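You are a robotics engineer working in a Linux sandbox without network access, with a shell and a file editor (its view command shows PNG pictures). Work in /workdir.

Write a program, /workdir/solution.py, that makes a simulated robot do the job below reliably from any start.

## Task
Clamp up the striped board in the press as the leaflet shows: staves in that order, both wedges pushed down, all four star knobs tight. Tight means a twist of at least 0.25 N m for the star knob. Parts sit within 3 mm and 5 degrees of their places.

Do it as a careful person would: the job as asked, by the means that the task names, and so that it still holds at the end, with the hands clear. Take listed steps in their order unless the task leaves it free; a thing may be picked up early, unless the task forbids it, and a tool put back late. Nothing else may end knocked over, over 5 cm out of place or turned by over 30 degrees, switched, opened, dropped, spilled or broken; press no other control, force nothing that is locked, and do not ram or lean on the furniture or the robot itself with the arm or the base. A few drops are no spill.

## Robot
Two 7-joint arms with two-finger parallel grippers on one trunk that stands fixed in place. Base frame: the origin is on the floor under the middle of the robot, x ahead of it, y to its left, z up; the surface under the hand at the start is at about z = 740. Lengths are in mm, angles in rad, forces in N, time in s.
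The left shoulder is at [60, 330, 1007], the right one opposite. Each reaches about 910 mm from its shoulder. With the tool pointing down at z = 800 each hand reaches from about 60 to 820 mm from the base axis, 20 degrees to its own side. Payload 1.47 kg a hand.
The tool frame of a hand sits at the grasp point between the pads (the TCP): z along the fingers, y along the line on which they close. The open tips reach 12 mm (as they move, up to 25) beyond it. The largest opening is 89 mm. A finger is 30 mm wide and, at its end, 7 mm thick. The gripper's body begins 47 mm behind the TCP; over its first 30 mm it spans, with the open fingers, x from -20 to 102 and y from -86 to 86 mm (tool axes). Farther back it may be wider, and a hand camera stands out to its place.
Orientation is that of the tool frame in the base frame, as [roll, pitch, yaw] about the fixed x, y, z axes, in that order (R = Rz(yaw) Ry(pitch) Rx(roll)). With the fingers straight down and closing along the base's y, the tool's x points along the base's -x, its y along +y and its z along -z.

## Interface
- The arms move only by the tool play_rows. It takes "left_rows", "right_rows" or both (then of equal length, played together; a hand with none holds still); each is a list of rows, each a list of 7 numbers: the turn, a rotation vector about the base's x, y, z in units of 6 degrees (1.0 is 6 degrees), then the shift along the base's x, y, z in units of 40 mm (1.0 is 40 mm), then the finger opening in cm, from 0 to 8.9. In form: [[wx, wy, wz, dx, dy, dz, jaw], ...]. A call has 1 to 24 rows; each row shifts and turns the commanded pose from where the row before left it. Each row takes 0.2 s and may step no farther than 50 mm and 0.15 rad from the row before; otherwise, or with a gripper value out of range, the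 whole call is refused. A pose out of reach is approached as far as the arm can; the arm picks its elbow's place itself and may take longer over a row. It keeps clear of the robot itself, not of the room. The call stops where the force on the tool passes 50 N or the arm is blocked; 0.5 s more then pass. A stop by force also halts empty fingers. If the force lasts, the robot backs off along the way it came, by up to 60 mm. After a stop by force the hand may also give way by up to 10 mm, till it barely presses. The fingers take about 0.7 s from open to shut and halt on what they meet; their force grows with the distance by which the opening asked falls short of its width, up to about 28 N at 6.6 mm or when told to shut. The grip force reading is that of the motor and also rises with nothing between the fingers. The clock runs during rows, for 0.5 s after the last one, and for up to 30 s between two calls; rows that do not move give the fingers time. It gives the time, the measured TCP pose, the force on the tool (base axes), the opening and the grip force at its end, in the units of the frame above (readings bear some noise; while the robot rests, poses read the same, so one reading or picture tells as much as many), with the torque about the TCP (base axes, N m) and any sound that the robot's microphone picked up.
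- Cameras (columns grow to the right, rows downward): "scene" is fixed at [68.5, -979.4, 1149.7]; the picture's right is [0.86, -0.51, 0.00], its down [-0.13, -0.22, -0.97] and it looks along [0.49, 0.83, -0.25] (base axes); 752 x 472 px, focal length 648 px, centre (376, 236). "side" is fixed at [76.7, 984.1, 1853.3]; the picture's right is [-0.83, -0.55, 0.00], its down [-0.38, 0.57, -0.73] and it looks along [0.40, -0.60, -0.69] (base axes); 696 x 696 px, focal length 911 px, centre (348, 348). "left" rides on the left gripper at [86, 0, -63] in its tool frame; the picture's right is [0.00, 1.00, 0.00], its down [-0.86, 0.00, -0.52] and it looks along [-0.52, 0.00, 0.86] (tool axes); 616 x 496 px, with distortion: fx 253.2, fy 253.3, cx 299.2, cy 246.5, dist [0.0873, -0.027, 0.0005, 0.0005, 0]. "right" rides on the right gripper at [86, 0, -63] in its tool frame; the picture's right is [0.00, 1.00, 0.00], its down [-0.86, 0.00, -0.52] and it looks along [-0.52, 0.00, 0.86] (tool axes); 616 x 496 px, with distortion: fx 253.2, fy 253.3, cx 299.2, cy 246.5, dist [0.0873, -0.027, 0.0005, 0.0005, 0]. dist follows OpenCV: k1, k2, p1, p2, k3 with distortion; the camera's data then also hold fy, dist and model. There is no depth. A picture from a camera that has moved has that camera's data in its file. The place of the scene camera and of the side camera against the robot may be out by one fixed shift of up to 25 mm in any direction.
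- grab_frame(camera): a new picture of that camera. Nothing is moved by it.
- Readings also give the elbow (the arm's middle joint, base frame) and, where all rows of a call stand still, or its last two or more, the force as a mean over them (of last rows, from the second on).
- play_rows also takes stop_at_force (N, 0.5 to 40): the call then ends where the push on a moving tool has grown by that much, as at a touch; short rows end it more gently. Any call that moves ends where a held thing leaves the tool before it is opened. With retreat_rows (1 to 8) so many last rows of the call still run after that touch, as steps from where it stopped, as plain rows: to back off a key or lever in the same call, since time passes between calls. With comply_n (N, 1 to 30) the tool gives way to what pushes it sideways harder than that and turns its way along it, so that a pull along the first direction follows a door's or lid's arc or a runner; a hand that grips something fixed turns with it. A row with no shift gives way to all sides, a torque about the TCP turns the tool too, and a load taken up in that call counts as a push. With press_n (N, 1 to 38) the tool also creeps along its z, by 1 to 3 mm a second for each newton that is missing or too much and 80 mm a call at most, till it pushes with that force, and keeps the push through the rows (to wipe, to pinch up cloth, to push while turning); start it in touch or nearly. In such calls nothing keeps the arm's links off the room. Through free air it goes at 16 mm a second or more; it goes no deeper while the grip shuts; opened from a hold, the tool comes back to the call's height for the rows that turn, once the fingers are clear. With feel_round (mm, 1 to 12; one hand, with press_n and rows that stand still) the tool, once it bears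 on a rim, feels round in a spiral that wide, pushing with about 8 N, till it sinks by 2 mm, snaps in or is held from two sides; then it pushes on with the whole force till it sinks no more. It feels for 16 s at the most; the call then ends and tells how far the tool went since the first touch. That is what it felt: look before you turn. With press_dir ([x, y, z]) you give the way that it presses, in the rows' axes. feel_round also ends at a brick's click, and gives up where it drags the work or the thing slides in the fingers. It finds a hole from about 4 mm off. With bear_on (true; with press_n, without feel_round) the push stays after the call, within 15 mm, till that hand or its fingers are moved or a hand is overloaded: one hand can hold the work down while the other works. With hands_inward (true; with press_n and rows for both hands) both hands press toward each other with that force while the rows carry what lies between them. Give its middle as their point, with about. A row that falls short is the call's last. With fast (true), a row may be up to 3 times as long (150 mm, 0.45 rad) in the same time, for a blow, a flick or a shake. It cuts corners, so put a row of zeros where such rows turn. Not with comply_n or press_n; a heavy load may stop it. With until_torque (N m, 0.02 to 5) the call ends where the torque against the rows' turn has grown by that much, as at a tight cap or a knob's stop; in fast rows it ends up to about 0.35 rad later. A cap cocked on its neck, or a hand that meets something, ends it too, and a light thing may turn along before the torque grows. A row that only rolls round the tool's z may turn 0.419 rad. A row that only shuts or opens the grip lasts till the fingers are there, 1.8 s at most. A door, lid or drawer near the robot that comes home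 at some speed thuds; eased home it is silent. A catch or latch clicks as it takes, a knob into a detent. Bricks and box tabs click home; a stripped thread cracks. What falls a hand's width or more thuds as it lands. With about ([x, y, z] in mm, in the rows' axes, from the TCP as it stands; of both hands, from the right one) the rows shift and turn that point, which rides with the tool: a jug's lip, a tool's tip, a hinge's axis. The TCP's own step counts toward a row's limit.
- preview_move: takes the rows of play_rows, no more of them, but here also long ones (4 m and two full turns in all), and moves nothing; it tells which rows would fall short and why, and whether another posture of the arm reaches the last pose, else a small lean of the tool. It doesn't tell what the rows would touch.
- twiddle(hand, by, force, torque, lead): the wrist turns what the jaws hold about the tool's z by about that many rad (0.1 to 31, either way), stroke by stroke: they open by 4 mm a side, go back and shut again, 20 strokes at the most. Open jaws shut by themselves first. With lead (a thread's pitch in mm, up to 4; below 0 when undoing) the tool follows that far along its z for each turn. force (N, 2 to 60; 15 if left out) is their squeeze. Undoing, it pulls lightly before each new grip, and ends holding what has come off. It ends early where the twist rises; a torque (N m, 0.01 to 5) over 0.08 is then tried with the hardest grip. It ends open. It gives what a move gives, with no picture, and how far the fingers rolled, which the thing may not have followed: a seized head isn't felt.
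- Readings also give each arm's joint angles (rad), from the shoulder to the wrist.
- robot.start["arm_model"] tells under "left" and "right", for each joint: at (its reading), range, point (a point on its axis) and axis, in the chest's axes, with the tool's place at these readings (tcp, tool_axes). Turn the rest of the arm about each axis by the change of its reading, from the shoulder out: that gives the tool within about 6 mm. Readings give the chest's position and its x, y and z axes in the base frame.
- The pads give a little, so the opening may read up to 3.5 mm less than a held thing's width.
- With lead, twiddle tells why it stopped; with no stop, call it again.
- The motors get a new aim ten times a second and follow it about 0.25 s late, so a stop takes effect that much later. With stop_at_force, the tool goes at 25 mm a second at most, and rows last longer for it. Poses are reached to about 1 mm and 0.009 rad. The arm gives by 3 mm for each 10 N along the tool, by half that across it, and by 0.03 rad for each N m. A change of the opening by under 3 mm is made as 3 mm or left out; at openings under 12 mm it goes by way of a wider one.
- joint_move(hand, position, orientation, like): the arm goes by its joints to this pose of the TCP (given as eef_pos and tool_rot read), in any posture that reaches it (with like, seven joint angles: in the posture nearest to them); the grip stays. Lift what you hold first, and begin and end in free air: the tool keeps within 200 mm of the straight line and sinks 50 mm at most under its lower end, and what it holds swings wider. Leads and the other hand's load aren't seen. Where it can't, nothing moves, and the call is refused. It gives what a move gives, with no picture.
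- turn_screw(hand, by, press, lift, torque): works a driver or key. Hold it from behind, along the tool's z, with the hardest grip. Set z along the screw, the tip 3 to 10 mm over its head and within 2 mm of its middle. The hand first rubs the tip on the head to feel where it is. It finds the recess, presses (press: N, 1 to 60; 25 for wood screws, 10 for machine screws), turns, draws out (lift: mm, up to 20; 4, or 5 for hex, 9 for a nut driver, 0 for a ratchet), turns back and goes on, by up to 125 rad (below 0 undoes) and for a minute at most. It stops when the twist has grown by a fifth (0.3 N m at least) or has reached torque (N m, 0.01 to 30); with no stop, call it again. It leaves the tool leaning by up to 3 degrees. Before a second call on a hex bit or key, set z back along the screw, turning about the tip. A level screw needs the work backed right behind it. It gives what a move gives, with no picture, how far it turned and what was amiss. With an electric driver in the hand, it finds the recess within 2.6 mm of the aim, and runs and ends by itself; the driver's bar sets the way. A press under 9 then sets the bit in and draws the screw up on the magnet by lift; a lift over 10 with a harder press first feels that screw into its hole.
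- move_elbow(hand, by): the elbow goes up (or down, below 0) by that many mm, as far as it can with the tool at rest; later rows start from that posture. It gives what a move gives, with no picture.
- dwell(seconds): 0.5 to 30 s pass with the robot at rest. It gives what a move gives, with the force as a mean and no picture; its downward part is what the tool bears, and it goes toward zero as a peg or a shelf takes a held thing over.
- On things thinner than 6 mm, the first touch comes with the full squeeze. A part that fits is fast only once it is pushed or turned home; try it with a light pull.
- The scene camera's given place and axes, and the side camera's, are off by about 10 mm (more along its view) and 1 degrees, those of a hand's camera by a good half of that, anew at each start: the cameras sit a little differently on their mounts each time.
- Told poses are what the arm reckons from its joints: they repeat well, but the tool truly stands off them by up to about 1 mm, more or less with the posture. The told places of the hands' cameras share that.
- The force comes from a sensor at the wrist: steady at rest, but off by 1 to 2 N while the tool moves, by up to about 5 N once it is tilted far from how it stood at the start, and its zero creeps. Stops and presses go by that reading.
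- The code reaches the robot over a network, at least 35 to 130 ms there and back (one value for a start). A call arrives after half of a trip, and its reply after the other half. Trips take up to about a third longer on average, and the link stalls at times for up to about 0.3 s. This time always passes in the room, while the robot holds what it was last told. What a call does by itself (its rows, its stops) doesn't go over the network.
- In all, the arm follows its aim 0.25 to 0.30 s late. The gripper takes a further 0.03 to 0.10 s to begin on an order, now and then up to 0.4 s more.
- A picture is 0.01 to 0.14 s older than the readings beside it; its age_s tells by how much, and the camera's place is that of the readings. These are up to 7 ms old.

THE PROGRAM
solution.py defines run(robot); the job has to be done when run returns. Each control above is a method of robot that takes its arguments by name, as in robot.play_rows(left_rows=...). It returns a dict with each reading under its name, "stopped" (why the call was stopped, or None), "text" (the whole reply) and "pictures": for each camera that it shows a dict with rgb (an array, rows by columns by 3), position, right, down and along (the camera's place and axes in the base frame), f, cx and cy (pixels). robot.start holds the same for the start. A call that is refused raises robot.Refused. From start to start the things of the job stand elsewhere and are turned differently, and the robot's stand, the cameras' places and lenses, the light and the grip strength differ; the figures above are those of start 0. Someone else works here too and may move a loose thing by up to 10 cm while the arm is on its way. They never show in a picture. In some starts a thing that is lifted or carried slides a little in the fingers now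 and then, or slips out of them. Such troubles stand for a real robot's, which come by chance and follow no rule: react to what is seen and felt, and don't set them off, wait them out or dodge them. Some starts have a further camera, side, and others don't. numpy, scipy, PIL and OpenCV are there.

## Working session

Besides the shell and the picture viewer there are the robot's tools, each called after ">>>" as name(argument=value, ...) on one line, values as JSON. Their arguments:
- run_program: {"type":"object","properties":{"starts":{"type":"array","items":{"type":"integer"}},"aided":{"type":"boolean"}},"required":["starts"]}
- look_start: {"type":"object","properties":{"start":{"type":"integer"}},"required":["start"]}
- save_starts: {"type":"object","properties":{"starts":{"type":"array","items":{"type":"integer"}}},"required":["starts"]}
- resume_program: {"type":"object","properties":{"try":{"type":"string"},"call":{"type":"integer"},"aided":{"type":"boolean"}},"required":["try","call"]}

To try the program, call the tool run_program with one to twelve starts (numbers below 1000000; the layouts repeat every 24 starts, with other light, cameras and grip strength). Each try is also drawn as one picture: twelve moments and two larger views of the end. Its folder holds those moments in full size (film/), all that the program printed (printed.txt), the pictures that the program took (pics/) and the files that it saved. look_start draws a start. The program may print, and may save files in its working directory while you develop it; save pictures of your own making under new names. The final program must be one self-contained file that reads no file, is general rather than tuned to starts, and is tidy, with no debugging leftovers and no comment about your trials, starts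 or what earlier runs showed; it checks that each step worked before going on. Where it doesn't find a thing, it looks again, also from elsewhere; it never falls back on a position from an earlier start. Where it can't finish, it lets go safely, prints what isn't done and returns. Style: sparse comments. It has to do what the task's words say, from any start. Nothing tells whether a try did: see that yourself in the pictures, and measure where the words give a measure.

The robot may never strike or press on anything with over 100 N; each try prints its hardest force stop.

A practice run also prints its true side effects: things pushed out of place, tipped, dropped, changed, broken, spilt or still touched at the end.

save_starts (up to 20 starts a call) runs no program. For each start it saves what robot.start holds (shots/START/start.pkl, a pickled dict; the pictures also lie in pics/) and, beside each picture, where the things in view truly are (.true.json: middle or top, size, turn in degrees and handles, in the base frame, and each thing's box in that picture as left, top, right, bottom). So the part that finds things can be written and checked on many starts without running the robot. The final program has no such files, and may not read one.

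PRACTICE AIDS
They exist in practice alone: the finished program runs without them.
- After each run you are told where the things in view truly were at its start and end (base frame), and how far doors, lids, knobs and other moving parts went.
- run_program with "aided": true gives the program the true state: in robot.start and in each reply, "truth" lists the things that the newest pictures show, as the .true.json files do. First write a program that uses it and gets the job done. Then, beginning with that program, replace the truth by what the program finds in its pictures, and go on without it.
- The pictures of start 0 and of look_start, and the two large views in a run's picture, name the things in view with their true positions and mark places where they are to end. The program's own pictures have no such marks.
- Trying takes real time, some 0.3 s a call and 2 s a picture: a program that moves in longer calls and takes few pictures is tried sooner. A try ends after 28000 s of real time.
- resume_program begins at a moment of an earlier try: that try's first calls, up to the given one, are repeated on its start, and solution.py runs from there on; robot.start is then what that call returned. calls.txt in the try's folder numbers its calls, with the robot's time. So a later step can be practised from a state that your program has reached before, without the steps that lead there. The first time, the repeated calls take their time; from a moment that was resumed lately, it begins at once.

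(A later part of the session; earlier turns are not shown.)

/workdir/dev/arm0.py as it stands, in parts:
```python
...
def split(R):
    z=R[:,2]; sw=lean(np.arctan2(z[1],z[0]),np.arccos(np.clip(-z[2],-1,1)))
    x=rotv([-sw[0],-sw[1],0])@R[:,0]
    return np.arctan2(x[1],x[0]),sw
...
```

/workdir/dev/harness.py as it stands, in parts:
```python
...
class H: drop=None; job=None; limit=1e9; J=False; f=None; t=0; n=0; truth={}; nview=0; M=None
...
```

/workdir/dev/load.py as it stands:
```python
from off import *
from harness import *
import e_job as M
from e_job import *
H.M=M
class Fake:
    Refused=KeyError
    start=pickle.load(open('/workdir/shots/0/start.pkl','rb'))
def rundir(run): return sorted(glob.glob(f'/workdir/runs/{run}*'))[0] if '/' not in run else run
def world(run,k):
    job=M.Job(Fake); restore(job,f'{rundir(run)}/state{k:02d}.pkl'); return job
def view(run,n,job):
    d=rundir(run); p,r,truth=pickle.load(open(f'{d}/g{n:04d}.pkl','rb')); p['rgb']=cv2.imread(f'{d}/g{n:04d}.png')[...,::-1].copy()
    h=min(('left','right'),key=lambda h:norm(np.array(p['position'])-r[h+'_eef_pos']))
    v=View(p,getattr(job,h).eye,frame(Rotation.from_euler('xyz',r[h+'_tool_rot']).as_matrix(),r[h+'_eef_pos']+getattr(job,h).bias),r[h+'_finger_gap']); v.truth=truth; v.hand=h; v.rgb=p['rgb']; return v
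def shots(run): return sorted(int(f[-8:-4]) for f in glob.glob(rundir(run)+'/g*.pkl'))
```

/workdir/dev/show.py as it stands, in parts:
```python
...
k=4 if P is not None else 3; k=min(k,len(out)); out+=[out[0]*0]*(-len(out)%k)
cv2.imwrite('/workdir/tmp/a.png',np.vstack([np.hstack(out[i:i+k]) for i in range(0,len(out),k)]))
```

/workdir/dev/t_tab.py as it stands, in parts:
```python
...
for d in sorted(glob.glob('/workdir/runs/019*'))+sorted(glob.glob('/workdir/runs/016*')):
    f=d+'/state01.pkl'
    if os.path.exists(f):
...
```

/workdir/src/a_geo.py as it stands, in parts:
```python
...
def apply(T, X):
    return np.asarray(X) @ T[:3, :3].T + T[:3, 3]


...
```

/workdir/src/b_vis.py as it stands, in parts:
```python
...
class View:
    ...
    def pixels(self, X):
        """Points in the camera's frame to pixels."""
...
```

```bash
cd /workdir; cat src/b_vis.py; cat build.py
```

```text
from a_geo import *
# ---------------------------------------------------------------- pictures

CAMERA = flat(86, 0, -63, pi / 2) @ turned(-rad(31.05), 0, 0)  # in the tool frame
CELL = 2.5
GRID_X, GRID_Y = np.meshgrid(np.arange(200, 1120, CELL), np.arange(-720, 860, CELL), indexing="ij")


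def slopes(layer, blur):
    return np.dstack(np.gradient(cv2.GaussianBlur(np.float32(layer), (0, 0), blur)))


class Eye:
    """What is known of one hand camera: how it sits on its mount, and the table's hue in its pictures."""

    def __init__(self):
        self.mount, self.doubt, self.grey = CAMERA, 14, None


class View:
    def __init__(self, picture, eye, tool, gap):
        self.eye, self.tool, self.gap = eye, tool, gap
        self.image = cv2.GaussianBlur(picture["rgb"].astype(np.float32), (0, 0), 0.7)
        self.focal = np.array([picture["f"], picture.get("fy", picture["f"])])
        self.centre = np.array([picture["cx"], picture["cy"]])
        self.lens = np.array(picture.get("dist", np.zeros(5)))
        self.refresh()

    def refresh(self):
        self.pose = self.tool @ self.eye.mount
        self.maps, self.layers, self.uphill = {}, None, None
        fingers = self.outline(hand_shape(self.gap).corners, inv(self.eye.mount))
        size = 2 * self.eye.doubt + 1
        self.free = 1 - cv2.dilate(fingers, np.ones((size, size), np.uint8))

    def pixels(self, X):
        """Points in the camera's frame to pixels."""
        z = np.maximum(X[..., 2], 1e-3)
        x, y = X[..., 0] / z, X[..., 1] / z
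        r = np.minimum(x * x + y * y, 3.0)
        k1, k2, p1, p2, k3 = self.lens
        gain = 1 + r * (k1 + r * (k2 + r * k3))
        bent = np.stack([x * gain + 2 * p1 * x * y + p2 * (r + 2 * x * x),
                         y * gain + p1 * (r + 2 * y * y) + 2 * p2 * x * y], -1)
        return np.clip(bent * self.focal + self.centre, -5000, 5000)

    def outline(self, bodies, to_camera, corner=0, size=None):
        mask = np.zeros(size or self.image.shape[:2], np.uint8)
        for corners in bodies:
            X = apply(to_camera, corners)
            if X[:, 2].min() > 5:
                cv2.fillConvexPoly(mask, cv2.convexHull(np.round((self.pixels(X) - corner) * 16).astype(np.int32)), 1, shift=4)
        return mask

    def lookalikes(self, kind, things):
        """The pixels taken up by known things that could pass for one of the kind."""
        bodies = [apply(thing.pose, thing.kind.corners) for thing in things if thing.kind is kind]
        for thing in things if kind.name in ("ash", "walnut") else ():
            if thing.kind in (PRESS, HOLDER):
                bodies += [apply(thing.pose, corners) for corners in thing.kind.shape.corners[thing.kind is PRESS:]]
        return cv2.dilate(self.outline(bodies, inv(self.pose)), np.ones((3, 3), np.uint8))

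    def from_above(self, layer, z):
        """A layer of the picture on the grid, as if all that it shows lay at the height z."""
        if z not in self.maps:
            X = apply(inv(self.pose), np.stack([GRID_X, GRID_Y, np.full(GRID_X.shape, z)], -1))
            uv = self.pixels(X).astype(np.float32)
            uv[np.hypot(X[..., 0], X[..., 1]) > 1.65 * X[..., 2]] = -99
            self.maps[z] = cv2.convertMaps(uv, None, cv2.CV_16SC2)
        return cv2.remap(layer, *self.maps[z], cv2.INTER_LINEAR)

    def brightening(self):
        """At each sharp edge of the picture, the direction from dark to light."""
        if self.uphill is None:
            slope = slopes(np.log(self.image[..., 1] + 6), 0.3)
            size = norm(slope, axis=2, keepdims=True)
            self.uphill = np.float32(slope * ramp(size, 0.02, 0.08) / (size + 1e-6) * self.free[..., None])
        return self.uphill

    def colour(self, name):
        """How well each pixel matches a colour, judged against the grey of the table."""
        if self.layers is None:
            logs = np.log(np.maximum(self.image, 0) + 6)
            tone = np.dstack([logs[..., 0] - logs[..., 1], logs[..., 2] - logs[..., 1], logs.max(2)])
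            seen = self.from_above(self.free * np.float32(1), TABLE) > 0.99
            seen &= (GRID_X > 300) & (GRID_X < 850) & (abs(GRID_Y - 80) < 480)
            tones = self.from_above(tone, TABLE)[seen]
            if self.eye.grey is None:
                self.eye.grey = np.median(tones, 0)
            like = tones[abs(tones - self.eye.grey)[:, :2].max(1) < 0.04]
            grey = np.median(like, 0) if len(like) > 300 else self.eye.grey
            r, b, v = np.moveaxis(tone - grey.astype(np.float32), 2, 0)
            v = np.where(v > 0, v / np.clip((np.log(261) - grey[2]) / 0.25, 0.4, 1), v)  # little is brighter than a glaring table
            self.layers = dict(tone=(r, b, v, ramp(self.image.max(2), 244, 253) * ramp(v, 0.04, 0.12)))
        if name not in self.layers:
            self.layers[name] = (COLOURS[name](*self.layers["tone"]) * self.free).astype(np.float32)
        return self.layers[name]


COLOURS = {  # from log red/green, log blue/green, log brightness and glare
    "padauk": lambda r, b, v, g: ramp(r, 0.3, 0.45),
    "walnut": lambda r, b, v, g: ramp(r, 0.1, 0.17) * ramp(r, 0.45, 0.33) * ramp(b, -0.5, -0.35) * ramp(v, 0.2, 0.08),
    "ash": lambda r, b, v, g: ramp(r, 0.24, 0.18) * ramp(b, -0.45, -0.35)
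    * np.max([g, ramp(v, 0.1, 0.25) * ramp(r - b, 0, 0.05), ramp(r - b, 0.26, 0.33) * ramp(r + b, 0.03, -0.02)], 0),
    "bar": lambda r, b, v, g: ramp(b - r, 0.2, 0.45),
    "wedge": lambda r, b, v, g: ramp(b + r, -0.25, -0.45) * ramp(r, 0.45, 0.3),
    "knob": lambda r, b, v, g: ramp(v, -0.05, -0.35) * ramp(abs(r - b), 0.3, 0.18),
    "pine": lambda r, b, v, g: np.maximum(g, ramp(r - b, 0.1, 0.25) * ramp(v, 0.03, 0.2)) * ramp(r, 0.35, 0.25) * ramp(b, -0.6, -0.45),
    "paper": lambda r, b, v, g: ramp(v, 0.08, 0.22) * ramp(abs(r - b), 0.2, 0.1),
    "table": lambda r, b, v, g: ramp(np.hypot(r, b), 0.1, 0.06) * ramp(v, 0.25, 0.15) * ramp(v, -0.6, -0.4),
}


def hidden(solids, eye, X):
    out = np.zeros(len(X), bool)
    for normals, offsets in solids:
        speed = (X - eye) @ normals.T
        with np.errstate(divide="ignore", invalid="ignore"):
            t = (offsets - 0.3 - normals @ eye) / speed
        out |= np.where(speed < 0, t, 0).max(1).clip(0) < np.where(speed > 0, t, 1).min(1)
    return out


def edge_points(shape, view, to_camera, others):
    """Points along the shape's visible edges: (point, pixel, direction in the picture, weight)."""
    eye = inv(to_camera)[:3, 3]
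    a, along = shape.ends[:, 0], shape.ends[:, 1] - shape.ends[:, 0]
    ray = eye - a - along / 2
    distance = norm(ray, axis=1)
    ray /= distance[:, None]
    facing = np.einsum("eij,ej->ei", shape.normals, ray)
    sharp = (shape.normals[:, 0] * shape.normals[:, 1]).sum(1) < 0.7
    shown = np.where(sharp, facing.max(1) > 0.05, facing.prod(1) < 0)
    span = norm(np.cross(along, ray), axis=1) * view.focal[0] / distance / 5
    count = np.where(shown, np.clip(np.round(span), 1, 60), 0).astype(int)
    e = np.repeat(np.arange(len(count)), count)
    t = (np.arange(len(e)) - np.repeat(np.cumsum(count) - count, count) + 0.5) / count[e]
    X = a[e] + along[e] * t[:, None]
    seen = apply(to_camera, X)
    uv = view.pixels(seen)
    size = np.array(view.free.shape[::-1])
    cell = np.clip(uv, 0, size - 1).astype(int)
    ok = (uv > 4).all(1) & (uv < size - 5).all(1) & ((view.free[cell[:, 1], cell[:, 0]] > 0) | (shape is PADS))
    ok &= (seen[:, 2] > 20) & (np.hypot(seen[:, 0], seen[:, 1]) < 1.65 * seen[:, 2])
    ok[ok] = ~hidden(shape.solids, eye, X[ok])
    for thing in others:
        local = inv(thing.pose) @ view.pose
        ok[ok] = ~hidden(thing.kind.shape.solids, local[:3, 3], apply(local, seen[ok]))
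    e, X, uv = e[ok], X[ok], uv[ok]
    tangent = view.pixels(apply(to_camera, X + 0.1 * along[e] / norm(along[e], axis=1)[:, None])) - uv
    tangent /= norm(tangent, axis=1)[:, None] + 1e-9
    return X, uv, tangent, np.minimum(span[e] / count[e], 1) * shape.weights[e]


def nearest_edges(view, uv, tangent, reach):
    """Looks across each edge point for the picture's edge: (direction, offset, strength from 0 to 1)."""
    across = np.c_[-tangent[:, 1], tangent[:, 0]]
    steps = np.arange(-reach - 1.5, reach + 1.6, 0.5)
    profile = 0
    for side in (-1.5, 0, 1.5):
        line = ((uv + side * tangent)[:, None] + steps[:, None] * across[:, None]).astype(np.float32)
        profile = profile + cv2.remap(view.image, line, None, cv2.INTER_CUBIC, borderMode=cv2.BORDER_REPLICATE) / 3
    slope, steps = norm(profile[:, 2:] - profile[:, :-2], axis=2), steps[2:-2]
    before, here, after = slope[:, :-2], slope[:, 1:-1], slope[:, 2:]
    merit = ((here >= before) & (here > after)) * np.minimum(here, 25) * np.exp(-0.5 * (steps / (0.6 * reach)) ** 2)
    best = np.arange(len(uv)), merit.argmax(1)
    found = merit[best] > 0
    bend = np.minimum(before[best] - 2 * here[best] + after[best], -1e-6)
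    offset = steps[best[1]] + found * 0.25 * (before[best] - after[best]) / bend
    return across, offset, found * ramp(here[best], 3, 12)


def fit_edges(shapes, views, to_cameras, sigma, reaches, others=(), seeds=None):
    """Finds the parameters x, about 0 within sigma, for which to_cameras(x) lays each shape on its view's edges.

    Returns x, the share of the visible edges that the pictures bear out, and how much edge is visible.
    """
    sigma = np.array(sigma, float)
    x, axes = np.zeros(len(sigma)), np.eye(len(sigma))[sigma > 0]
    stiffness = 1 / sigma[sigma > 0] ** 2
    for reach in reaches:
        matches = []
        for i, (shape, view, C) in enumerate(zip(shapes, views, seeds or to_cameras(x))):
            X, uv, tangent, weight = edge_points(shape, view, C, others)
            if len(X):
                across, offset, strength = nearest_edges(view, uv, tangent, reach)
                matches.append((i, X, across, uv + across * offset[:, None], weight, strength))
        if not matches:
            return x, 0.0, 0.0

        def misses(y):
            C = to_cameras(y)
            return np.concatenate([((views[i].pixels(apply(C[i], X)) - goal) * across).sum(1)
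                                   for i, X, across, goal, _, _ in matches])

        weight, strength = (np.concatenate([m[k] for m in matches]) for k in (4, 5))
        miss = misses(x)
        slope = np.array([(misses(x + 0.01 * axis) - miss) / 0.01 for axis in axes]).T
        left = np.zeros(len(miss)) if seeds else miss
        for _ in range(6):
            w = weight * strength / (1 + (left / max(0.5, reach / 4)) ** 2) ** 2
            step = -np.linalg.solve((slope.T * w) @ slope + np.diag(stiffness), (slope.T * w) @ miss + stiffness * (axes @ x))
            left = miss + slope @ step
        x, seeds = x + step @ axes, None
    return x, float((weight * ramp(strength, 0, 0.4) * ramp(abs(left), 1.5, 0.7)).sum() / weight.sum()), float(weight.sum())


ON_TABLE = (15, 15, 0, 0, 0, 20)


def refit(kind, pose, views, others=(), sigma=ON_TABLE, reaches=(8, 6, 4, 3, 2), axes=np.eye(3)):
    """Returns the fitted pose, its support from 0 to 1, and how much edge is visible. Sigma is along the axes."""
    centre = frame(axes, pose[:3, 3])
    rest, cameras = inv(centre) @ pose, [inv(view.pose) @ centre for view in views]
    x, support, amount = fit_edges([kind.shape] * len(views), views, lambda x: [C @ nudge(x) @ rest for C in cameras],
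                                   sigma, reaches, others)
    return centre @ nudge(x) @ rest, support, amount


def colour_map(views, name, z, kind=None, known=()):
    """The colour on the grid as the views agree on it, leaving out what the known things account for."""
    total, weight = 0, 0
    for view in views:
        x, y, height = view.pose[:3, 3] - (0, 0, z)
        near = (height ** 2 / ((GRID_X - x) ** 2 + (GRID_Y - y) ** 2 + height ** 2)) ** 2
        layer = view.colour(name) * (1 - view.lookalikes(kind, known) if kind else 1)
        total = total + near * view.from_above(layer, z)
        weight = weight + near * view.from_above(view.free * np.float32(1), z)
    return (total / np.maximum(weight, 1e-6)).astype(np.float32)


def ground_cells(points):
    """The grid cells under the convex hull of the points."""
    xy = (points[:, :2] - (GRID_X[0, 0], GRID_Y[0, 0])) / CELL
    return cv2.fillConvexPoly(np.zeros(GRID_X.shape, np.uint8), cv2.convexHull(np.round(xy[:, ::-1]).astype(np.int32)), 1)


def footprint(kind, pose, grow=0):
    size = 2 * int(grow / CELL) + 1
    return cv2.dilate(ground_cells(apply(pose, kind.corners)), cv2.getStructuringElement(cv2.MORPH_ELLIPSE, (size, size))) > 0


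def height_map(things):
    heights = np.full(GRID_X.shape, TABLE, np.float32)
    for thing in things:
        for corners in thing.kind.shape.corners:
            corners = apply(thing.pose, corners)
            heights = np.maximum(heights, ground_cells(corners) * np.float32(corners[:, 2].max()))
    return heights


def sample(layer, places, border):
    return cv2.remap(layer, np.float32(places.reshape(len(places), -1, 2)), None, cv2.INTER_LINEAR, borderValue=border).reshape(places.shape[:-1])


def on_grid(layer, X, border):
    return sample(layer, (X[..., 1::-1] - (GRID_Y[0, 0], GRID_X[0, 0])) / CELL, border)


def height_over(ground, X):
    return X[..., 2] - on_grid(ground, X, TABLE)


def stencil(patches, yaw):
    """A filter from rectangles (x0, x1, y0, y1, weight), turned about the origin; later ones cover earlier ones.

    With a yaw of None, x is the distance from the origin.
    """
    n = int(max(np.hypot(max(map(abs, p[:2])), max(map(abs, p[2:4]))) for p in patches) / CELL) + 1
    gx, gy = np.mgrid[-n:n + 1, -n:n + 1] * CELL
    x, y = (np.hypot(gx, gy), 0 * gx) if yaw is None else apply(flat(0, 0, 0, -yaw), np.dstack([gx, gy, gx])).transpose(2, 0, 1)[:2]
    out = np.zeros(x.shape, np.float32)
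    for x0, x1, y0, y1, weight in patches:
        out[(x >= x0) & (x <= x1) & (y >= y0) & (y <= y1)] = weight
    return np.maximum(out, 0) / np.maximum(out, 0).sum() - np.minimum(out, 0) / min(np.minimum(out, 0).sum(), -1) * 0.7


def matches(layer, patches, yaws, count, least, apart):
    """The best places (x, y, yaw) for a stencil on a layer of the grid."""
    best, turn = np.full(layer.shape, -1, np.float32), np.zeros(layer.shape)
    for yaw in yaws:
        score = cv2.filter2D(layer, -1, stencil(patches, yaw), borderType=cv2.BORDER_CONSTANT)
        turn[score > best] = yaw or 0
        best = np.maximum(best, score)
    places = []
    while len(places) < count and best.max() > least:
        cell = np.unravel_index(best.argmax(), best.shape)
        x, y, yaw = GRID_X[cell], GRID_Y[cell], turn[cell]
        places.append((x, y, yaw))
        dx, dy = GRID_X - x, GRID_Y - y
        best[(abs(dx * np.cos(yaw) + dy * np.sin(yaw)) < apart[0]) & (abs(dy * np.cos(yaw) - dx * np.sin(yaw)) < apart[1])] = -1
    return places


PRESS_STENCIL = [(-220, 44, -149, 149, -1), (0, 30, -135, 135, 1), (-142, 0, -135, -112, 1), (-142, 0, 112, 135, 1),
< truncated 28 characters >, -62, -22, 1), (-204, -164, 22, 62, 1)]


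def fit_press(guesses, views):
    """The best fit of the press, or None. The guesses are tried until one fits well."""
    best, support = None, 0.4
    for guess in guesses:
        pose, fit, _ = refit(PRESS, guess, views, sigma=(15, 15, 6, 1, 1, 5), reaches=(10, 8, 6, 4, 3, 2))
        if fit > support:
            best, support = pose, fit
        if support > 0.82:
            break
    return best


def close_by(pose):
    """An uncalibrated camera sees the press some way off, and its many parallel edges mislead a fit from afar."""
    return [frame(p=shift) @ pose for shift in sorted(product((0, -7, 7, -14, 14), (0, -7, 7, -14, 14), (0, -9, 9)), key=norm)]


def find_press(views, near=None):
    layer, yaws = colour_map(views, "pine", TABLE + 33), rad(np.arange(-40, 41, 5))
    guesses = [flat(x, y, TABLE, yaw) for x, y, yaw in matches(layer, PRESS_STENCIL, yaws, 5, 0.1, (20, 20))]
    pose = fit_press(guesses if near is None else [near] + guesses, views)
    return pose if pose is None else fit_press(close_by(pose)[:27], views)


def calibrate(views, seen):
    """Fits a camera's mount and the press together. Seen holds the press's pose as each view shows it."""
    eye, press = views[0].eye, mean_on_table(seen)
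    seeds = [inv(view.pose) @ pose for view, pose in zip(views, seen)]

    def to_cameras(x):
        from_tool, slack = inv(eye.mount @ nudge(x[6:])), x[12:].reshape(-1, 3)  # the tool stands a little off its reading
        return ([from_tool @ inv(view.tool) @ frame(p=off) @ press @ nudge(x) for view, off in zip(views, slack)]
                + [from_tool] * len(views))

    sigma = (30, 30, 0, 0, 0, 10) + (6, 6, 6, 1, 1, 1) + (0.2, 0.2, 0.2) * len(views)
    for shapes in ([PRESS.shape], [PRESS.shape, PADS]):
        shapes = [shape for shape in shapes for _ in views]
        x, support, _ = fit_edges(shapes, views * 2, to_cameras, sigma, (4, 5, 4, 3, 2), seeds=seeds)
        press, seeds = press @ nudge(x), None
        eye.mount, eye.doubt = eye.mount @ nudge(x[6:]), 3
    return press, support


def find_table(views, press):
    """The grid cells of the table top, less its rim."""
    grey = (colour_map(views, "table", TABLE) > 0.5) | footprint(PRESS, press, 10)
    grey = cv2.morphologyEx(grey.astype(np.uint8), cv2.MORPH_OPEN, np.ones((5, 5), np.uint8))
    labels = cv2.connectedComponents(grey)[1]
    top = labels == np.median(labels[footprint(PRESS, press)])
    top = cv2.fillConvexPoly(np.zeros_like(grey), cv2.convexHull(cv2.findNonZero(top.astype(np.uint8))), 1)
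    return (cv2.erode(top, np.ones((17, 17), np.uint8)) > 0) & (GRID_X > 245)


def find_leaflet(views, press):
    layer = colour_map(views, "paper", TABLE) * (GRID_X > press[0, 3] + 40)
    places = matches(layer, [(-20, 40, -240, 240, -1), (0, 40, -210, 210, 1)], rad(np.arange(-30, 31, 2)), 4, 0.1, (15, 30))
    fits = [refit(LEAFLET, flat(x, y, TABLE, yaw), views, sigma=(15, 30, 0, 0, 0, 5), reaches=(14, 10, 8, 6, 4, 3, 2))
            for x, y, yaw in places]
    pose, support, _ = max(fits, key=lambda fit: fit[1], default=(None, 0, 0))
    return pose if support > 0.4 else None


def colour_match(kind, pose, views, others):
    """How much of the thing's outline has its colour, less how much of that colour lies just outside."""
    inside, outside = [np.zeros(0)], [np.zeros(0)]
    for view in views:
        to_camera = inv(view.pose)
        body = view.outline(kind.shape.corners, to_camera @ pose)
        if body.any():
            rim = cv2.dilate(body, np.ones((9, 9), np.uint8)) > cv2.dilate(body, np.ones((3, 3), np.uint8))
            clear = view.free > view.lookalikes(kind, others)
            colour = view.colour("pine" if kind is HOLDER else kind.name)
            inside.append(colour[(body > 0) & clear])
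            outside.append(colour[rim & clear])
    inside, outside = np.concatenate(inside), np.concatenate(outside)
    return inside.sum() / max(len(inside), 20) - outside.sum() / max(len(outside), 20)


def dark_outline(kind, pose, views):
    """How much of the thing's outline is dark against what lies behind it. A glossy thing has no sure colour."""
    dark, length = 0, 20
    for view in views:
        body = view.outline(kind.shape.corners, inv(view.pose) @ pose)
        x, y, width, height = cv2.boundingRect(body)
        box = np.s_[max(y - 5, 0):y + height + 5, max(x - 5, 0):x + width + 5]
        rim = -slopes(body[box], 1) * view.free[box][..., None]
        dark, length = dark + (rim * view.brightening()[box]).sum(), length + norm(rim, axis=2).sum()
    return dark / length


def judge(kind, guesses, views, others, ground=None, **options):
    """Fits each guess and returns the best: (merit from 0 to 1, pose)."""
    best = (0.0, guesses[0])
    for guess in guesses:
        pose, support, amount = refit(kind, guess, views, others, **options)
        if amount > 6 and support > 0.3:
            # On a dark ground a knob has no dark outline, and only its edges tell.
            looks = max(dark_outline(kind, pose, views), support - 0.55) if kind is KNOB else colour_match(kind, pose, views, others)
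            merit = 0.6 * support + 0.4 * looks
            if ground is not None:
                merit -= 0.3 * ramp(height_over(ground, apply(pose, kind.corners)).min(), -3, -9)
            best = max(best, (merit, pose), key=lambda pair: pair[0])
    return best


def judge_on_table(kind, guesses, views, others):
    """The long edges of a stick or a wedge fit anywhere along it, so the best fit is tried against others further along."""
    merit, pose = judge(kind, guesses, views, others)
    rivals = []
    if kind is WEDGE and merit > 0.15:
        rivals = [([pose @ flat(d, 0, 0, yaw) for d in (-8, 0, 8)], margin) for yaw, margin in ((0, 0), (pi, 0.06))]
    elif kind.long and 0.15 < merit < 0.92:
        along = sorted((pose @ flat(d, 0, 0) for d in range(-104, 105, 8)), key=lambda guess: -colour_match(kind, guess, views, others))
        rivals = [(along[:5], 0.04)]
    for guesses, margin in rivals:
        rival = judge(kind, guesses, views, others)
        if rival[0] > merit + margin:
            merit, pose = rival
    return merit, pose


def showing(views, point, count=3):
    """The views that show a point best."""
    def worth(view):
        X = apply(inv(view.pose), point)
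        u, v = view.pixels(X).astype(int)
        height, width = view.free.shape
        return X[2] / (X @ X) if X[2] > 0 and 10 < u < width - 10 and 10 < v < height - 10 and view.free[v, u] else 0

    return [view for view in sorted(views, key=worth, reverse=True)[:count] if worth(view)]


def likely_places(kind, views, area, others, z, count):
    """Places (x, y, yaw) where the kind's colour makes its shape, if its top is at the height z."""
    length, width, _ = 2 * kind.half
    name = "pine" if kind is HOLDER else kind.name
    if kind is KNOB:
        rings = [(21, 28, 0, 0, -1), (7.5, 15, 0, 0, 1), (0, 5.5, 0, 0, -10)]
        return [place for view in views
                for place in matches(colour_map([view], name, z, kind, others) * area, rings, [None], count + 2, 0.35, (20, 20))]
    patches = [(-length / 2 - 10, length / 2 + 10, -width / 2 - 10, width / 2 + 10, -1),
               (-length / 2, length / 2, -width / 2, width / 2, 1)]
    yaws = rad(np.arange(0, 180, 4)) if length > 100 else [0]
    return matches(colour_map(views, name, z, kind, others) * area, patches, yaws, count + 3, 0.12, (length * 0.75, width * 0.75))


def find_parts(kind, views, area, others, count):
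    """Up to count upright things of a kind on an area of the table or, knobs, on their holder; the surest first."""
    floors = [(0, area)] + [(20, footprint(HOLDER, thing.pose)) for thing in others if thing.kind is HOLDER and kind is KNOB]
    found = []
    for rise, floor in floors:
        top, tried = TABLE + rise + (36 if kind is WEDGE else 21), []
        for x, y, yaw in likely_places(kind, views, floor, others, top, count):
            if kind is not KNOB or all(np.hypot(x - a, y - b) > 6 for a, b in tried):
                tried.append((x, y))
                yaws = rad(np.arange(0, 360, 30)) if kind is WEDGE else rad(np.arange(0, 60, 20)) if kind is KNOB else [yaw]
                guesses = [flat(x, y, rise, a) @ kind.rests[0] for a in yaws]
                found.append(judge_on_table(kind, guesses, showing(views, (x, y, top)), others))
    things = []
    for merit, pose in sorted(found, key=lambda pair: -pair[0]):
        seen = showing(views, pose[:3, 3])
        if len(things) < count and merit > kind.sure and colour_match(kind, pose, seen, others + things) > 0.1:
            if all((abs(apply(inv(thing.pose), pose[:3, 3]))[:2] > 1.6 * kind.half[:2]).any() for thing in things):
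                things.append(Thing(kind, pose))
                note('found', kind.name, merit, pose, colour_match(kind, pose, seen, others + things[:-1]))
    return things


def likely_poses(kind, views, others, near, radius):
    """Poses of any orientation about a point in which the thing's surface has its colour in all views, the best first."""
    rng, hull = np.random.default_rng(0), ConvexHull(kind.corners)
    faces = kind.corners[hull.simplices]
    areas = norm(np.cross(faces[:, 1] - faces[:, 0], faces[:, 2] - faces[:, 0]), axis=1)
    chosen = rng.choice(len(faces), 90, p=areas / areas.sum())
    skin, normals = np.einsum("nk,nkj->nj", rng.dirichlet([0.5] * 3, 90), faces[chosen]), hull.equations[chosen, :3]
    heights, unknown = height_map(others), 0.35
    under, beside = cv2.erode(heights, np.ones((3, 3), np.uint8)), cv2.dilate(heights, np.ones((9, 9), np.uint8))
    layers = [cv2.GaussianBlur(np.where(view.free > view.lookalikes(kind, others), view.colour(kind.name), unknown), (0, 0), 1.5)
              for view in views]

    def fitness(X):
        colours = [sample(layer, view.pixels(apply(inv(view.pose), X)), unknown) for view, layer in zip(views, layers)]
        return np.mean(colours, 0) - ramp(height_over(under, X), -1, -8)

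    def score(R, p):
        X, weight = skin @ R.transpose(0, 2, 1) + p[:, None], 0.4 + np.maximum(R[:, 2] @ normals.T, 0)
        floating = np.maximum(*(height_over(beside, X[:, end * skin[:, 0] * kind.long >= 0]).min(1) for end in (-1, 1)))
        return (fitness(X) * weight).sum(1) / weight.sum(1) - 0.5 * ramp(floating, 4, 40)

    seeds = rng.uniform((near[0] - radius, near[1] - radius, TABLE + 5), (near[0] + radius, near[1] + radius, TABLE + 95), (400, 500, 3))
    p = seeds.reshape(-1, 3)[np.argsort(-fitness(seeds), axis=None)[:2000]]
    angles = rng.uniform(-pi, pi, (len(p), 3)) * (1, 0.04 if kind.long else 0.5, 1)
    R = Rotation.from_euler("xyz", angles).as_matrix()
    best = score(R, p)
    for size, keep in ((8, 800), (5, 500), (3, 300), (2, 200), (1, 200)):
        for _ in range(14):
            steps = rng.normal(0, size, (2, len(p), 3)) * (rng.random((2, len(p), 3)) < 0.4)
            p2 = p + np.einsum("nij,nj->ni", R, steps[0] * (3 if kind.long else 1, 1, 1))
            R2 = R @ rotv(steps[1] / np.maximum(np.roll(kind.half, 1), np.roll(kind.half, 2)))
            new = score(R2, p2)
            better = new > best
            R[better], p[better], best[better] = R2[better], p2[better], new[better]
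        order = np.argsort(-best)[:keep]
        R, p, best = R[order], p[order], best[order]
    poses = []
    for pose in map(frame, R[best > 0.45], p[best > 0.45]):
        if not any(np.less(kind.apart(pose, other), (8, 0.4)).all() for other in poses):
            poses.append(pose)
    return poses


def knob_poses(views, point, ground):
    """Poses about a point in which a knob's outline is dark against what lies behind it: [(score, pose)]."""
    shifts = np.array(list(product(np.arange(-15, 16, 1.5), repeat=3)))
    windows = []
    for view in showing(views, point):
        to_camera = inv(view.pose)
        u, v = middle = view.pixels(apply(to_camera, point)).astype(int)
        window = np.pad(view.brightening(), ((80, 80), (80, 80), (0, 0)))[v:v + 161, u:u + 161]
        offsets = np.clip(view.pixels(apply(to_camera, point + shifts)) - middle + 32.5, 0, 64).astype(int)
        windows.append((view, to_camera, middle, window, tuple(offsets.T[::-1])))
    guesses, above = [], height_over(ground, point + shifts)
    for n, spin in product(range(150) if windows else (), (0, pi / 6)):
        pose = flat(*point, 2.4 * n) @ turned(0, np.arccos(1 - n / 74.5), 0) @ flat(0, 0, 0, spin)
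        score = -0.3 * ramp(above + (KNOB.corners @ pose[2, :3]).min(), -3, -9)
        for view, to_camera, middle, window, offsets in windows:
            rim = -slopes(view.outline(KNOB.shape.corners, to_camera @ pose, middle - 48, (97, 97)), 1)
            score += cv2.matchTemplate(window, rim / (norm(rim, axis=2).sum() + 1), cv2.TM_CCORR)[offsets] / len(windows)
        guesses.append((score.max(), frame(p=shifts[score.argmax()]) @ pose))
    return guesses


def locate(kind, views, others, near, radius):
    """Finds a thing that may lie any way and on top of others. Returns (merit, pose)."""
    guesses, points = likely_poses(kind, views, others, near, radius), []
    ground = cv2.erode(height_map(others), np.ones((5, 5), np.uint8))
    if kind is KNOB:
        for pose in guesses:
            points += [pose[:3, 3]] * all(norm(pose[:3, 3] - point) > 18 for point in points)
        scored = [guess for point in points[:5] for guess in knob_poses(views, point, ground)]
        guesses = [pose for _, pose in sorted(scored, key=lambda guess: -guess[0])]
        guesses[18:18] = [flat(*point, spin) for point in points[:2] for spin in (0, pi / 9, 2 * pi / 9)]
    if not guesses:
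        return 0.0, None
    options = dict(ground=ground, sigma=(6, 6, 6, 20, 20, 20), reaches=(5, 4, 3, 2) if kind is KNOB else (8, 6, 5, 4, 3, 2))
    pose = judge(kind, guesses[:24], views, others, **options)[1]
    turns = [np.eye(4), turned(pi / 2, 0, 0)]
    if not kind.long:
        turns = [turned(*w) for w in Rotation.create_group("O").as_rotvec()]
    if kind is KNOB:
        turns = [flat(0, 0, z) @ turned(flip, 0, 0) for z, flip in ((0, 0), (0, pi), (10.5, pi))]
    merit, pose = judge(kind, [pose @ turn for turn in turns], views, others, **options)
    level = judge(kind, [levelled(pose)], views, others, ground, sigma=(4, 4, 4, 0, 0, 10), reaches=(5, 4, 3, 2))
    return level if level[0] > merit - 0.03 and difference(level[1], pose)[1] < 0.25 else (merit, pose)
import re,sys
out=[]
for n in ('a_geo','b_vis','c_arm','d_plan','e_job'):
    s=open(f'/workdir/src/{n}.py').read()
    s=re.sub(r'^from \w_\w+ import \*\n','',s,flags=re.M)
    s=re.sub(r'^ *note\(.*\n','',s,flags=re.M)
    out.append(s.rstrip('\n')+'\n')
text='\n\n'.join(out)
assert 'note(' not in text
compile(text,'solution.py','exec')
open(sys.argv[1] if len(sys.argv)>1 else '/workdir/solution.py','w').write(text); print(len(text.split('\n')),'lines')
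```

```bash
cd /workdir; cat > dev/t_leaf.py <<'E'
from load import *
H.f=None
tiles={}
for d in sorted(glob.glob('/workdir/runs/0[12]*'),reverse=True):
    try: s=int(d.split('start')[-1])
    except: continue
    if s%24 in tiles or not os.path.exists(d+'/state01.pkl'): continue
    try: job=world(d,1)
    except Exception as e: continue
    L=[t for t in job.things if t.kind is LEAFLET]
    if not L: continue
    u,w=np.meshgrid(np.linspace(215,-215,330),np.linspace(1,0,250))
    X=apply(L[0].pose,np.dstack([190*w,u,265*w]))
    best=None
    for n in shots(d)[:10]:
        v=view(d,n,job); C=apply(inv(v.pose),X); uv=v.pixels(C).astype(np.float32)
        fr=cv2.remap(v.free,uv,None,cv2.INTER_NEAREST).mean(); sc=fr**4/norm(C,axis=2).mean()
        if best is None or sc>best[0]: best=sc,cv2.remap(v.rgb,uv,None,cv2.INTER_CUBIC)
    im=best[1][...,::-1].copy(); cv2.putText(im,'%d/L%d'%(s,s%24),(3,245),0,0.5,(0,0,255),1); tiles[s%24]=im
print(sorted(tiles))
T=[tiles.get(i,np.zeros((250,330,3),np.uint8)) for i in range(24)]
cv2.imwrite('/workdir/tmp/a.png',np.vstack([np.hstack(T[i:i+6]) for i in range(0,24,6)]))
E
cd dev; timeout 500 python t_leaf.py
```

```text
[0, 1, 2, 3, 5, 6, 7, 8, 9, 10, 12, 13, 14, 15, 16, 17, 18, 19, 20, 21, 22, 23]
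```

View /workdir/tmp/a.png

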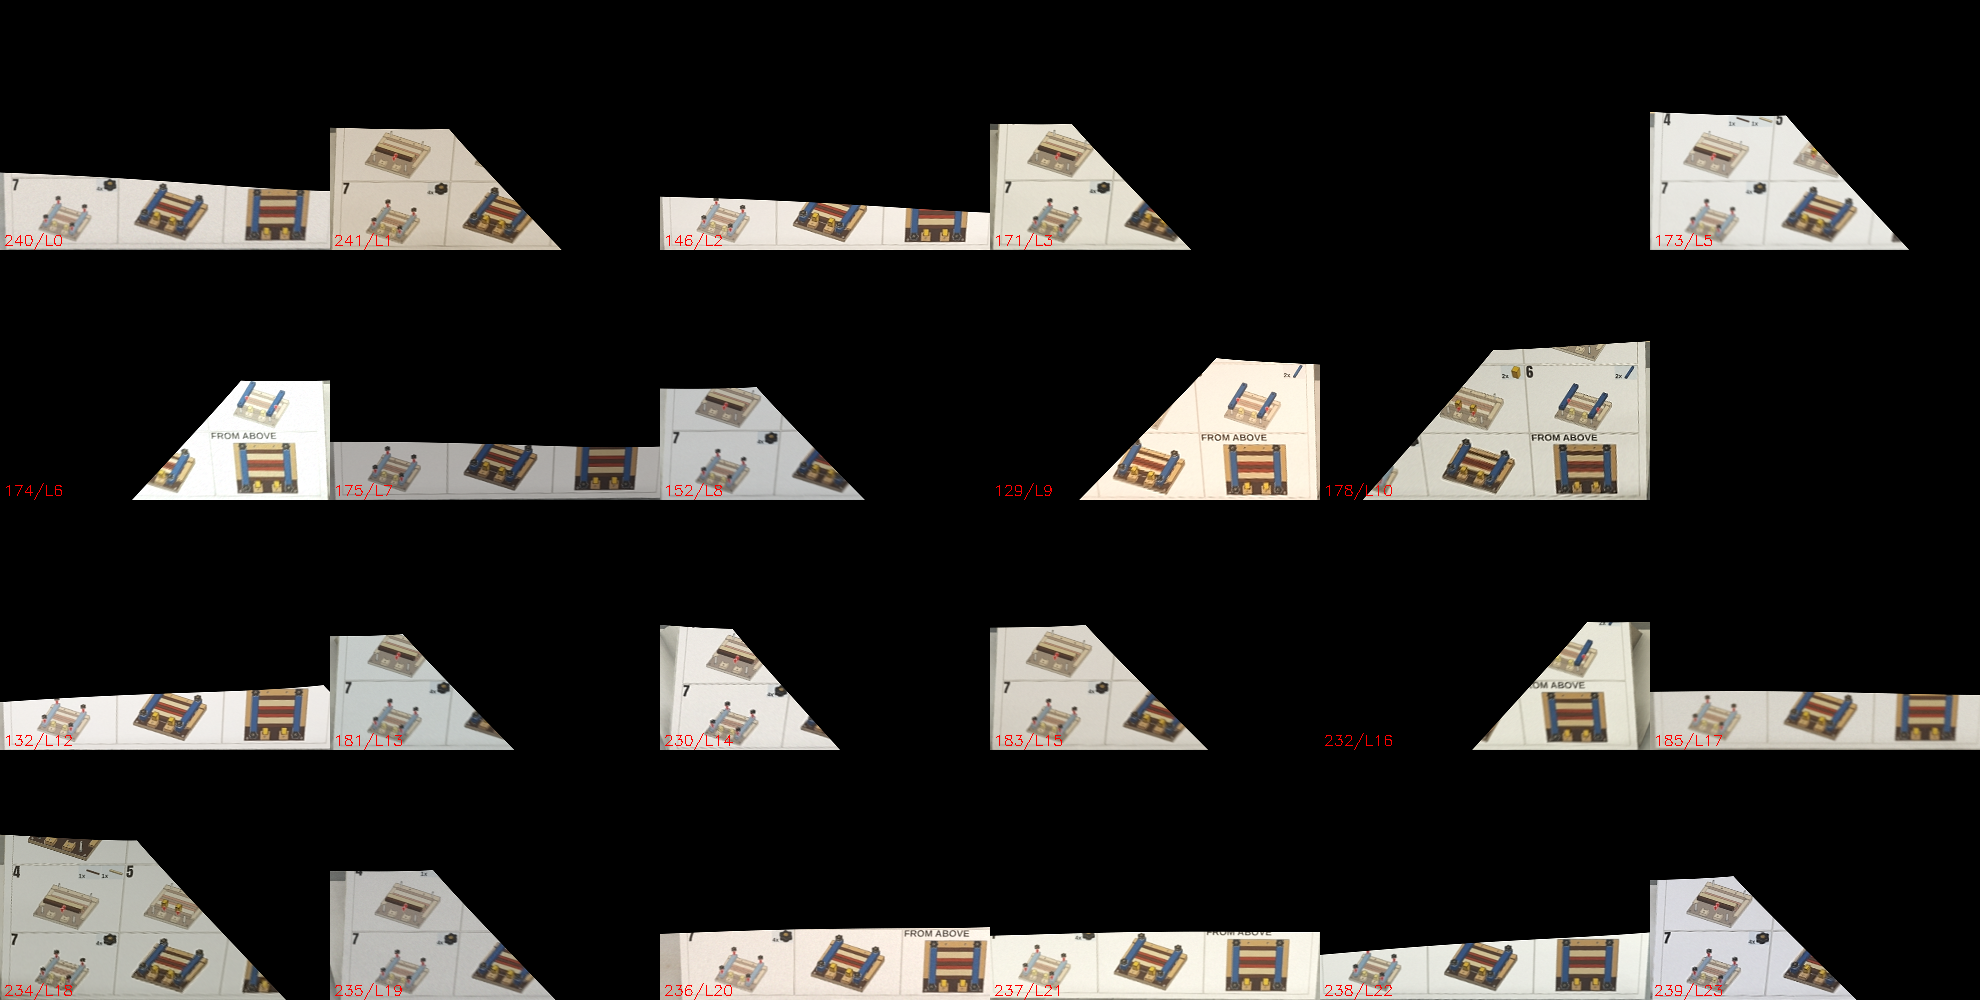

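```bash
cd /workdir; cat > dev/t_leaf.py <<'E'
from load import *
H.f=None
tiles={}
for d in sorted(glob.glob('/workdir/runs/0[12]*'),reverse=True):
    try: s=int(d.split('start')[-1])
    except: continue
    if (s%24 in tiles and tiles[s%24][0]>0.004) or not os.path.exists(d+'/state01.pkl'): continue
    try: job=world(d,1)
    except Exception as e: continue
    L=[t for t in job.things if t.kind is LEAFLET]
    if not L: continue
    u,w=np.meshgrid(np.linspace(-80,-205,200),np.linspace(0.27,0,160))
    X=apply(L[0].pose,np.dstack([190*w,u,265*w]))
    for n in shots(d)[:40]:
        try: v=view(d,n,job)
        except: continue
        C=apply(inv(v.pose),X); uv=v.pixels(C).astype(np.float32)
        fr=cv2.remap(v.free,uv,None,cv2.INTER_NEAREST).mean(); sc=fr**6/norm(C,axis=2).mean()
        if s%24 not in tiles or sc>tiles[s%24][0]:
            im=cv2.remap(v.rgb,uv,None,cv2.INTER_CUBIC)[...,::-1].copy(); cv2.putText(im,'L%d'%(s%24),(3,155),0,0.5,(0,0,255),1); tiles[s%24]=sc,im
print(sorted(tiles))
T=[tiles.get(i,(0,np.zeros((160,200,3),np.uint8)))[1] for i in range(24)]
cv2.imwrite('/workdir/tmp/a.png',np.vstack([np.hstack(T[i:i+6]) for i in range(0,24,6)]))
E
cd dev; timeout 550 python t_leaf.py; ls ../runs | awk -F start '{print $2%24}' | sort -n | uniq -c | tr '\n' ' '; ls ../runs | awk -F start '$2%24==4||$2%24==11'
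```

```text
[0, 1, 2, 3, 5, 6, 7, 8, 9, 10, 12, 13, 14, 15, 16, 17, 18, 19, 20, 21, 22, 23]
      3 0       4 1       6 2       4 3       1 4       6 5       4 6       3 7       1 8       2 9       5 10       2 11       3 12       5 13       4 14       5 15       8 16       6 17       3 18       3 19       2 20       4 21       2 22       3 23 008_start35
018_start100
018_start107
```

View /workdir/tmp/a.png

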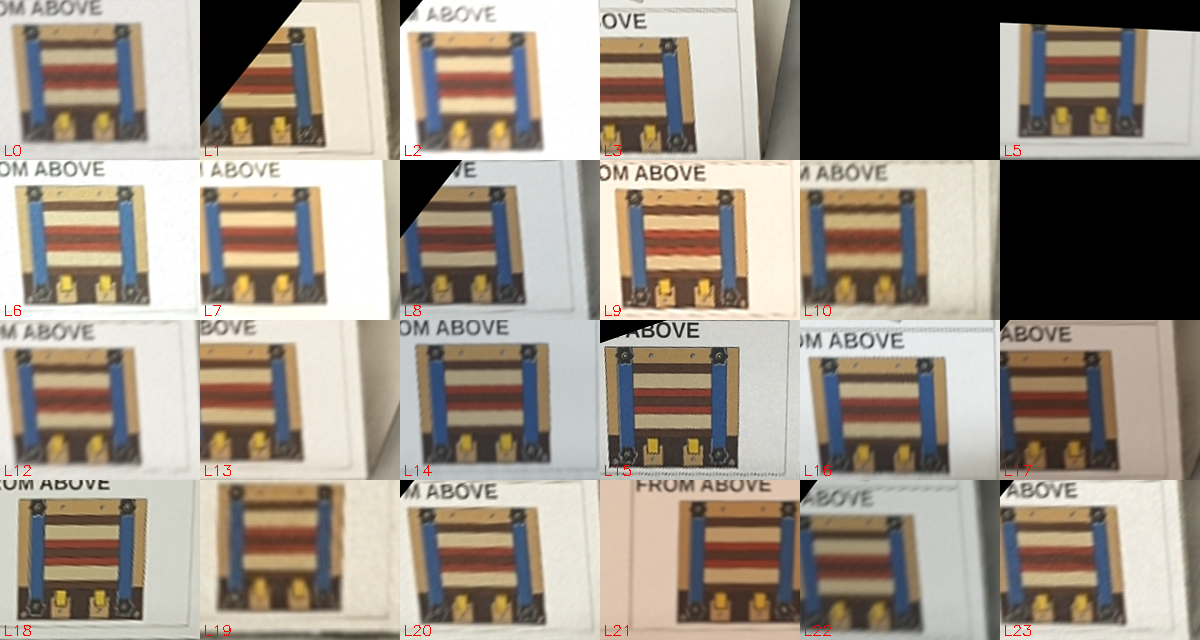

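```bash
cd /workdir; python build.py; cp solution.py tmp/solution_v3.py; python -m pyflakes solution.py 2>&1 | head; awk 'length>150' solution.py | wc -l; grep -n "import \|open(" solution.py
```

```text
1963 lines
python3.13: No module named pyflakes
0
5:from contextlib import suppress
6:from functools import partial
7:from itertools import product
9:import cv2
10:import numpy as np
11:from numpy import pi, radians as rad
12:from numpy.linalg import inv, norm
13:from scipy.spatial import ConvexHull
14:from scipy.spatial.transform import Rotation
```

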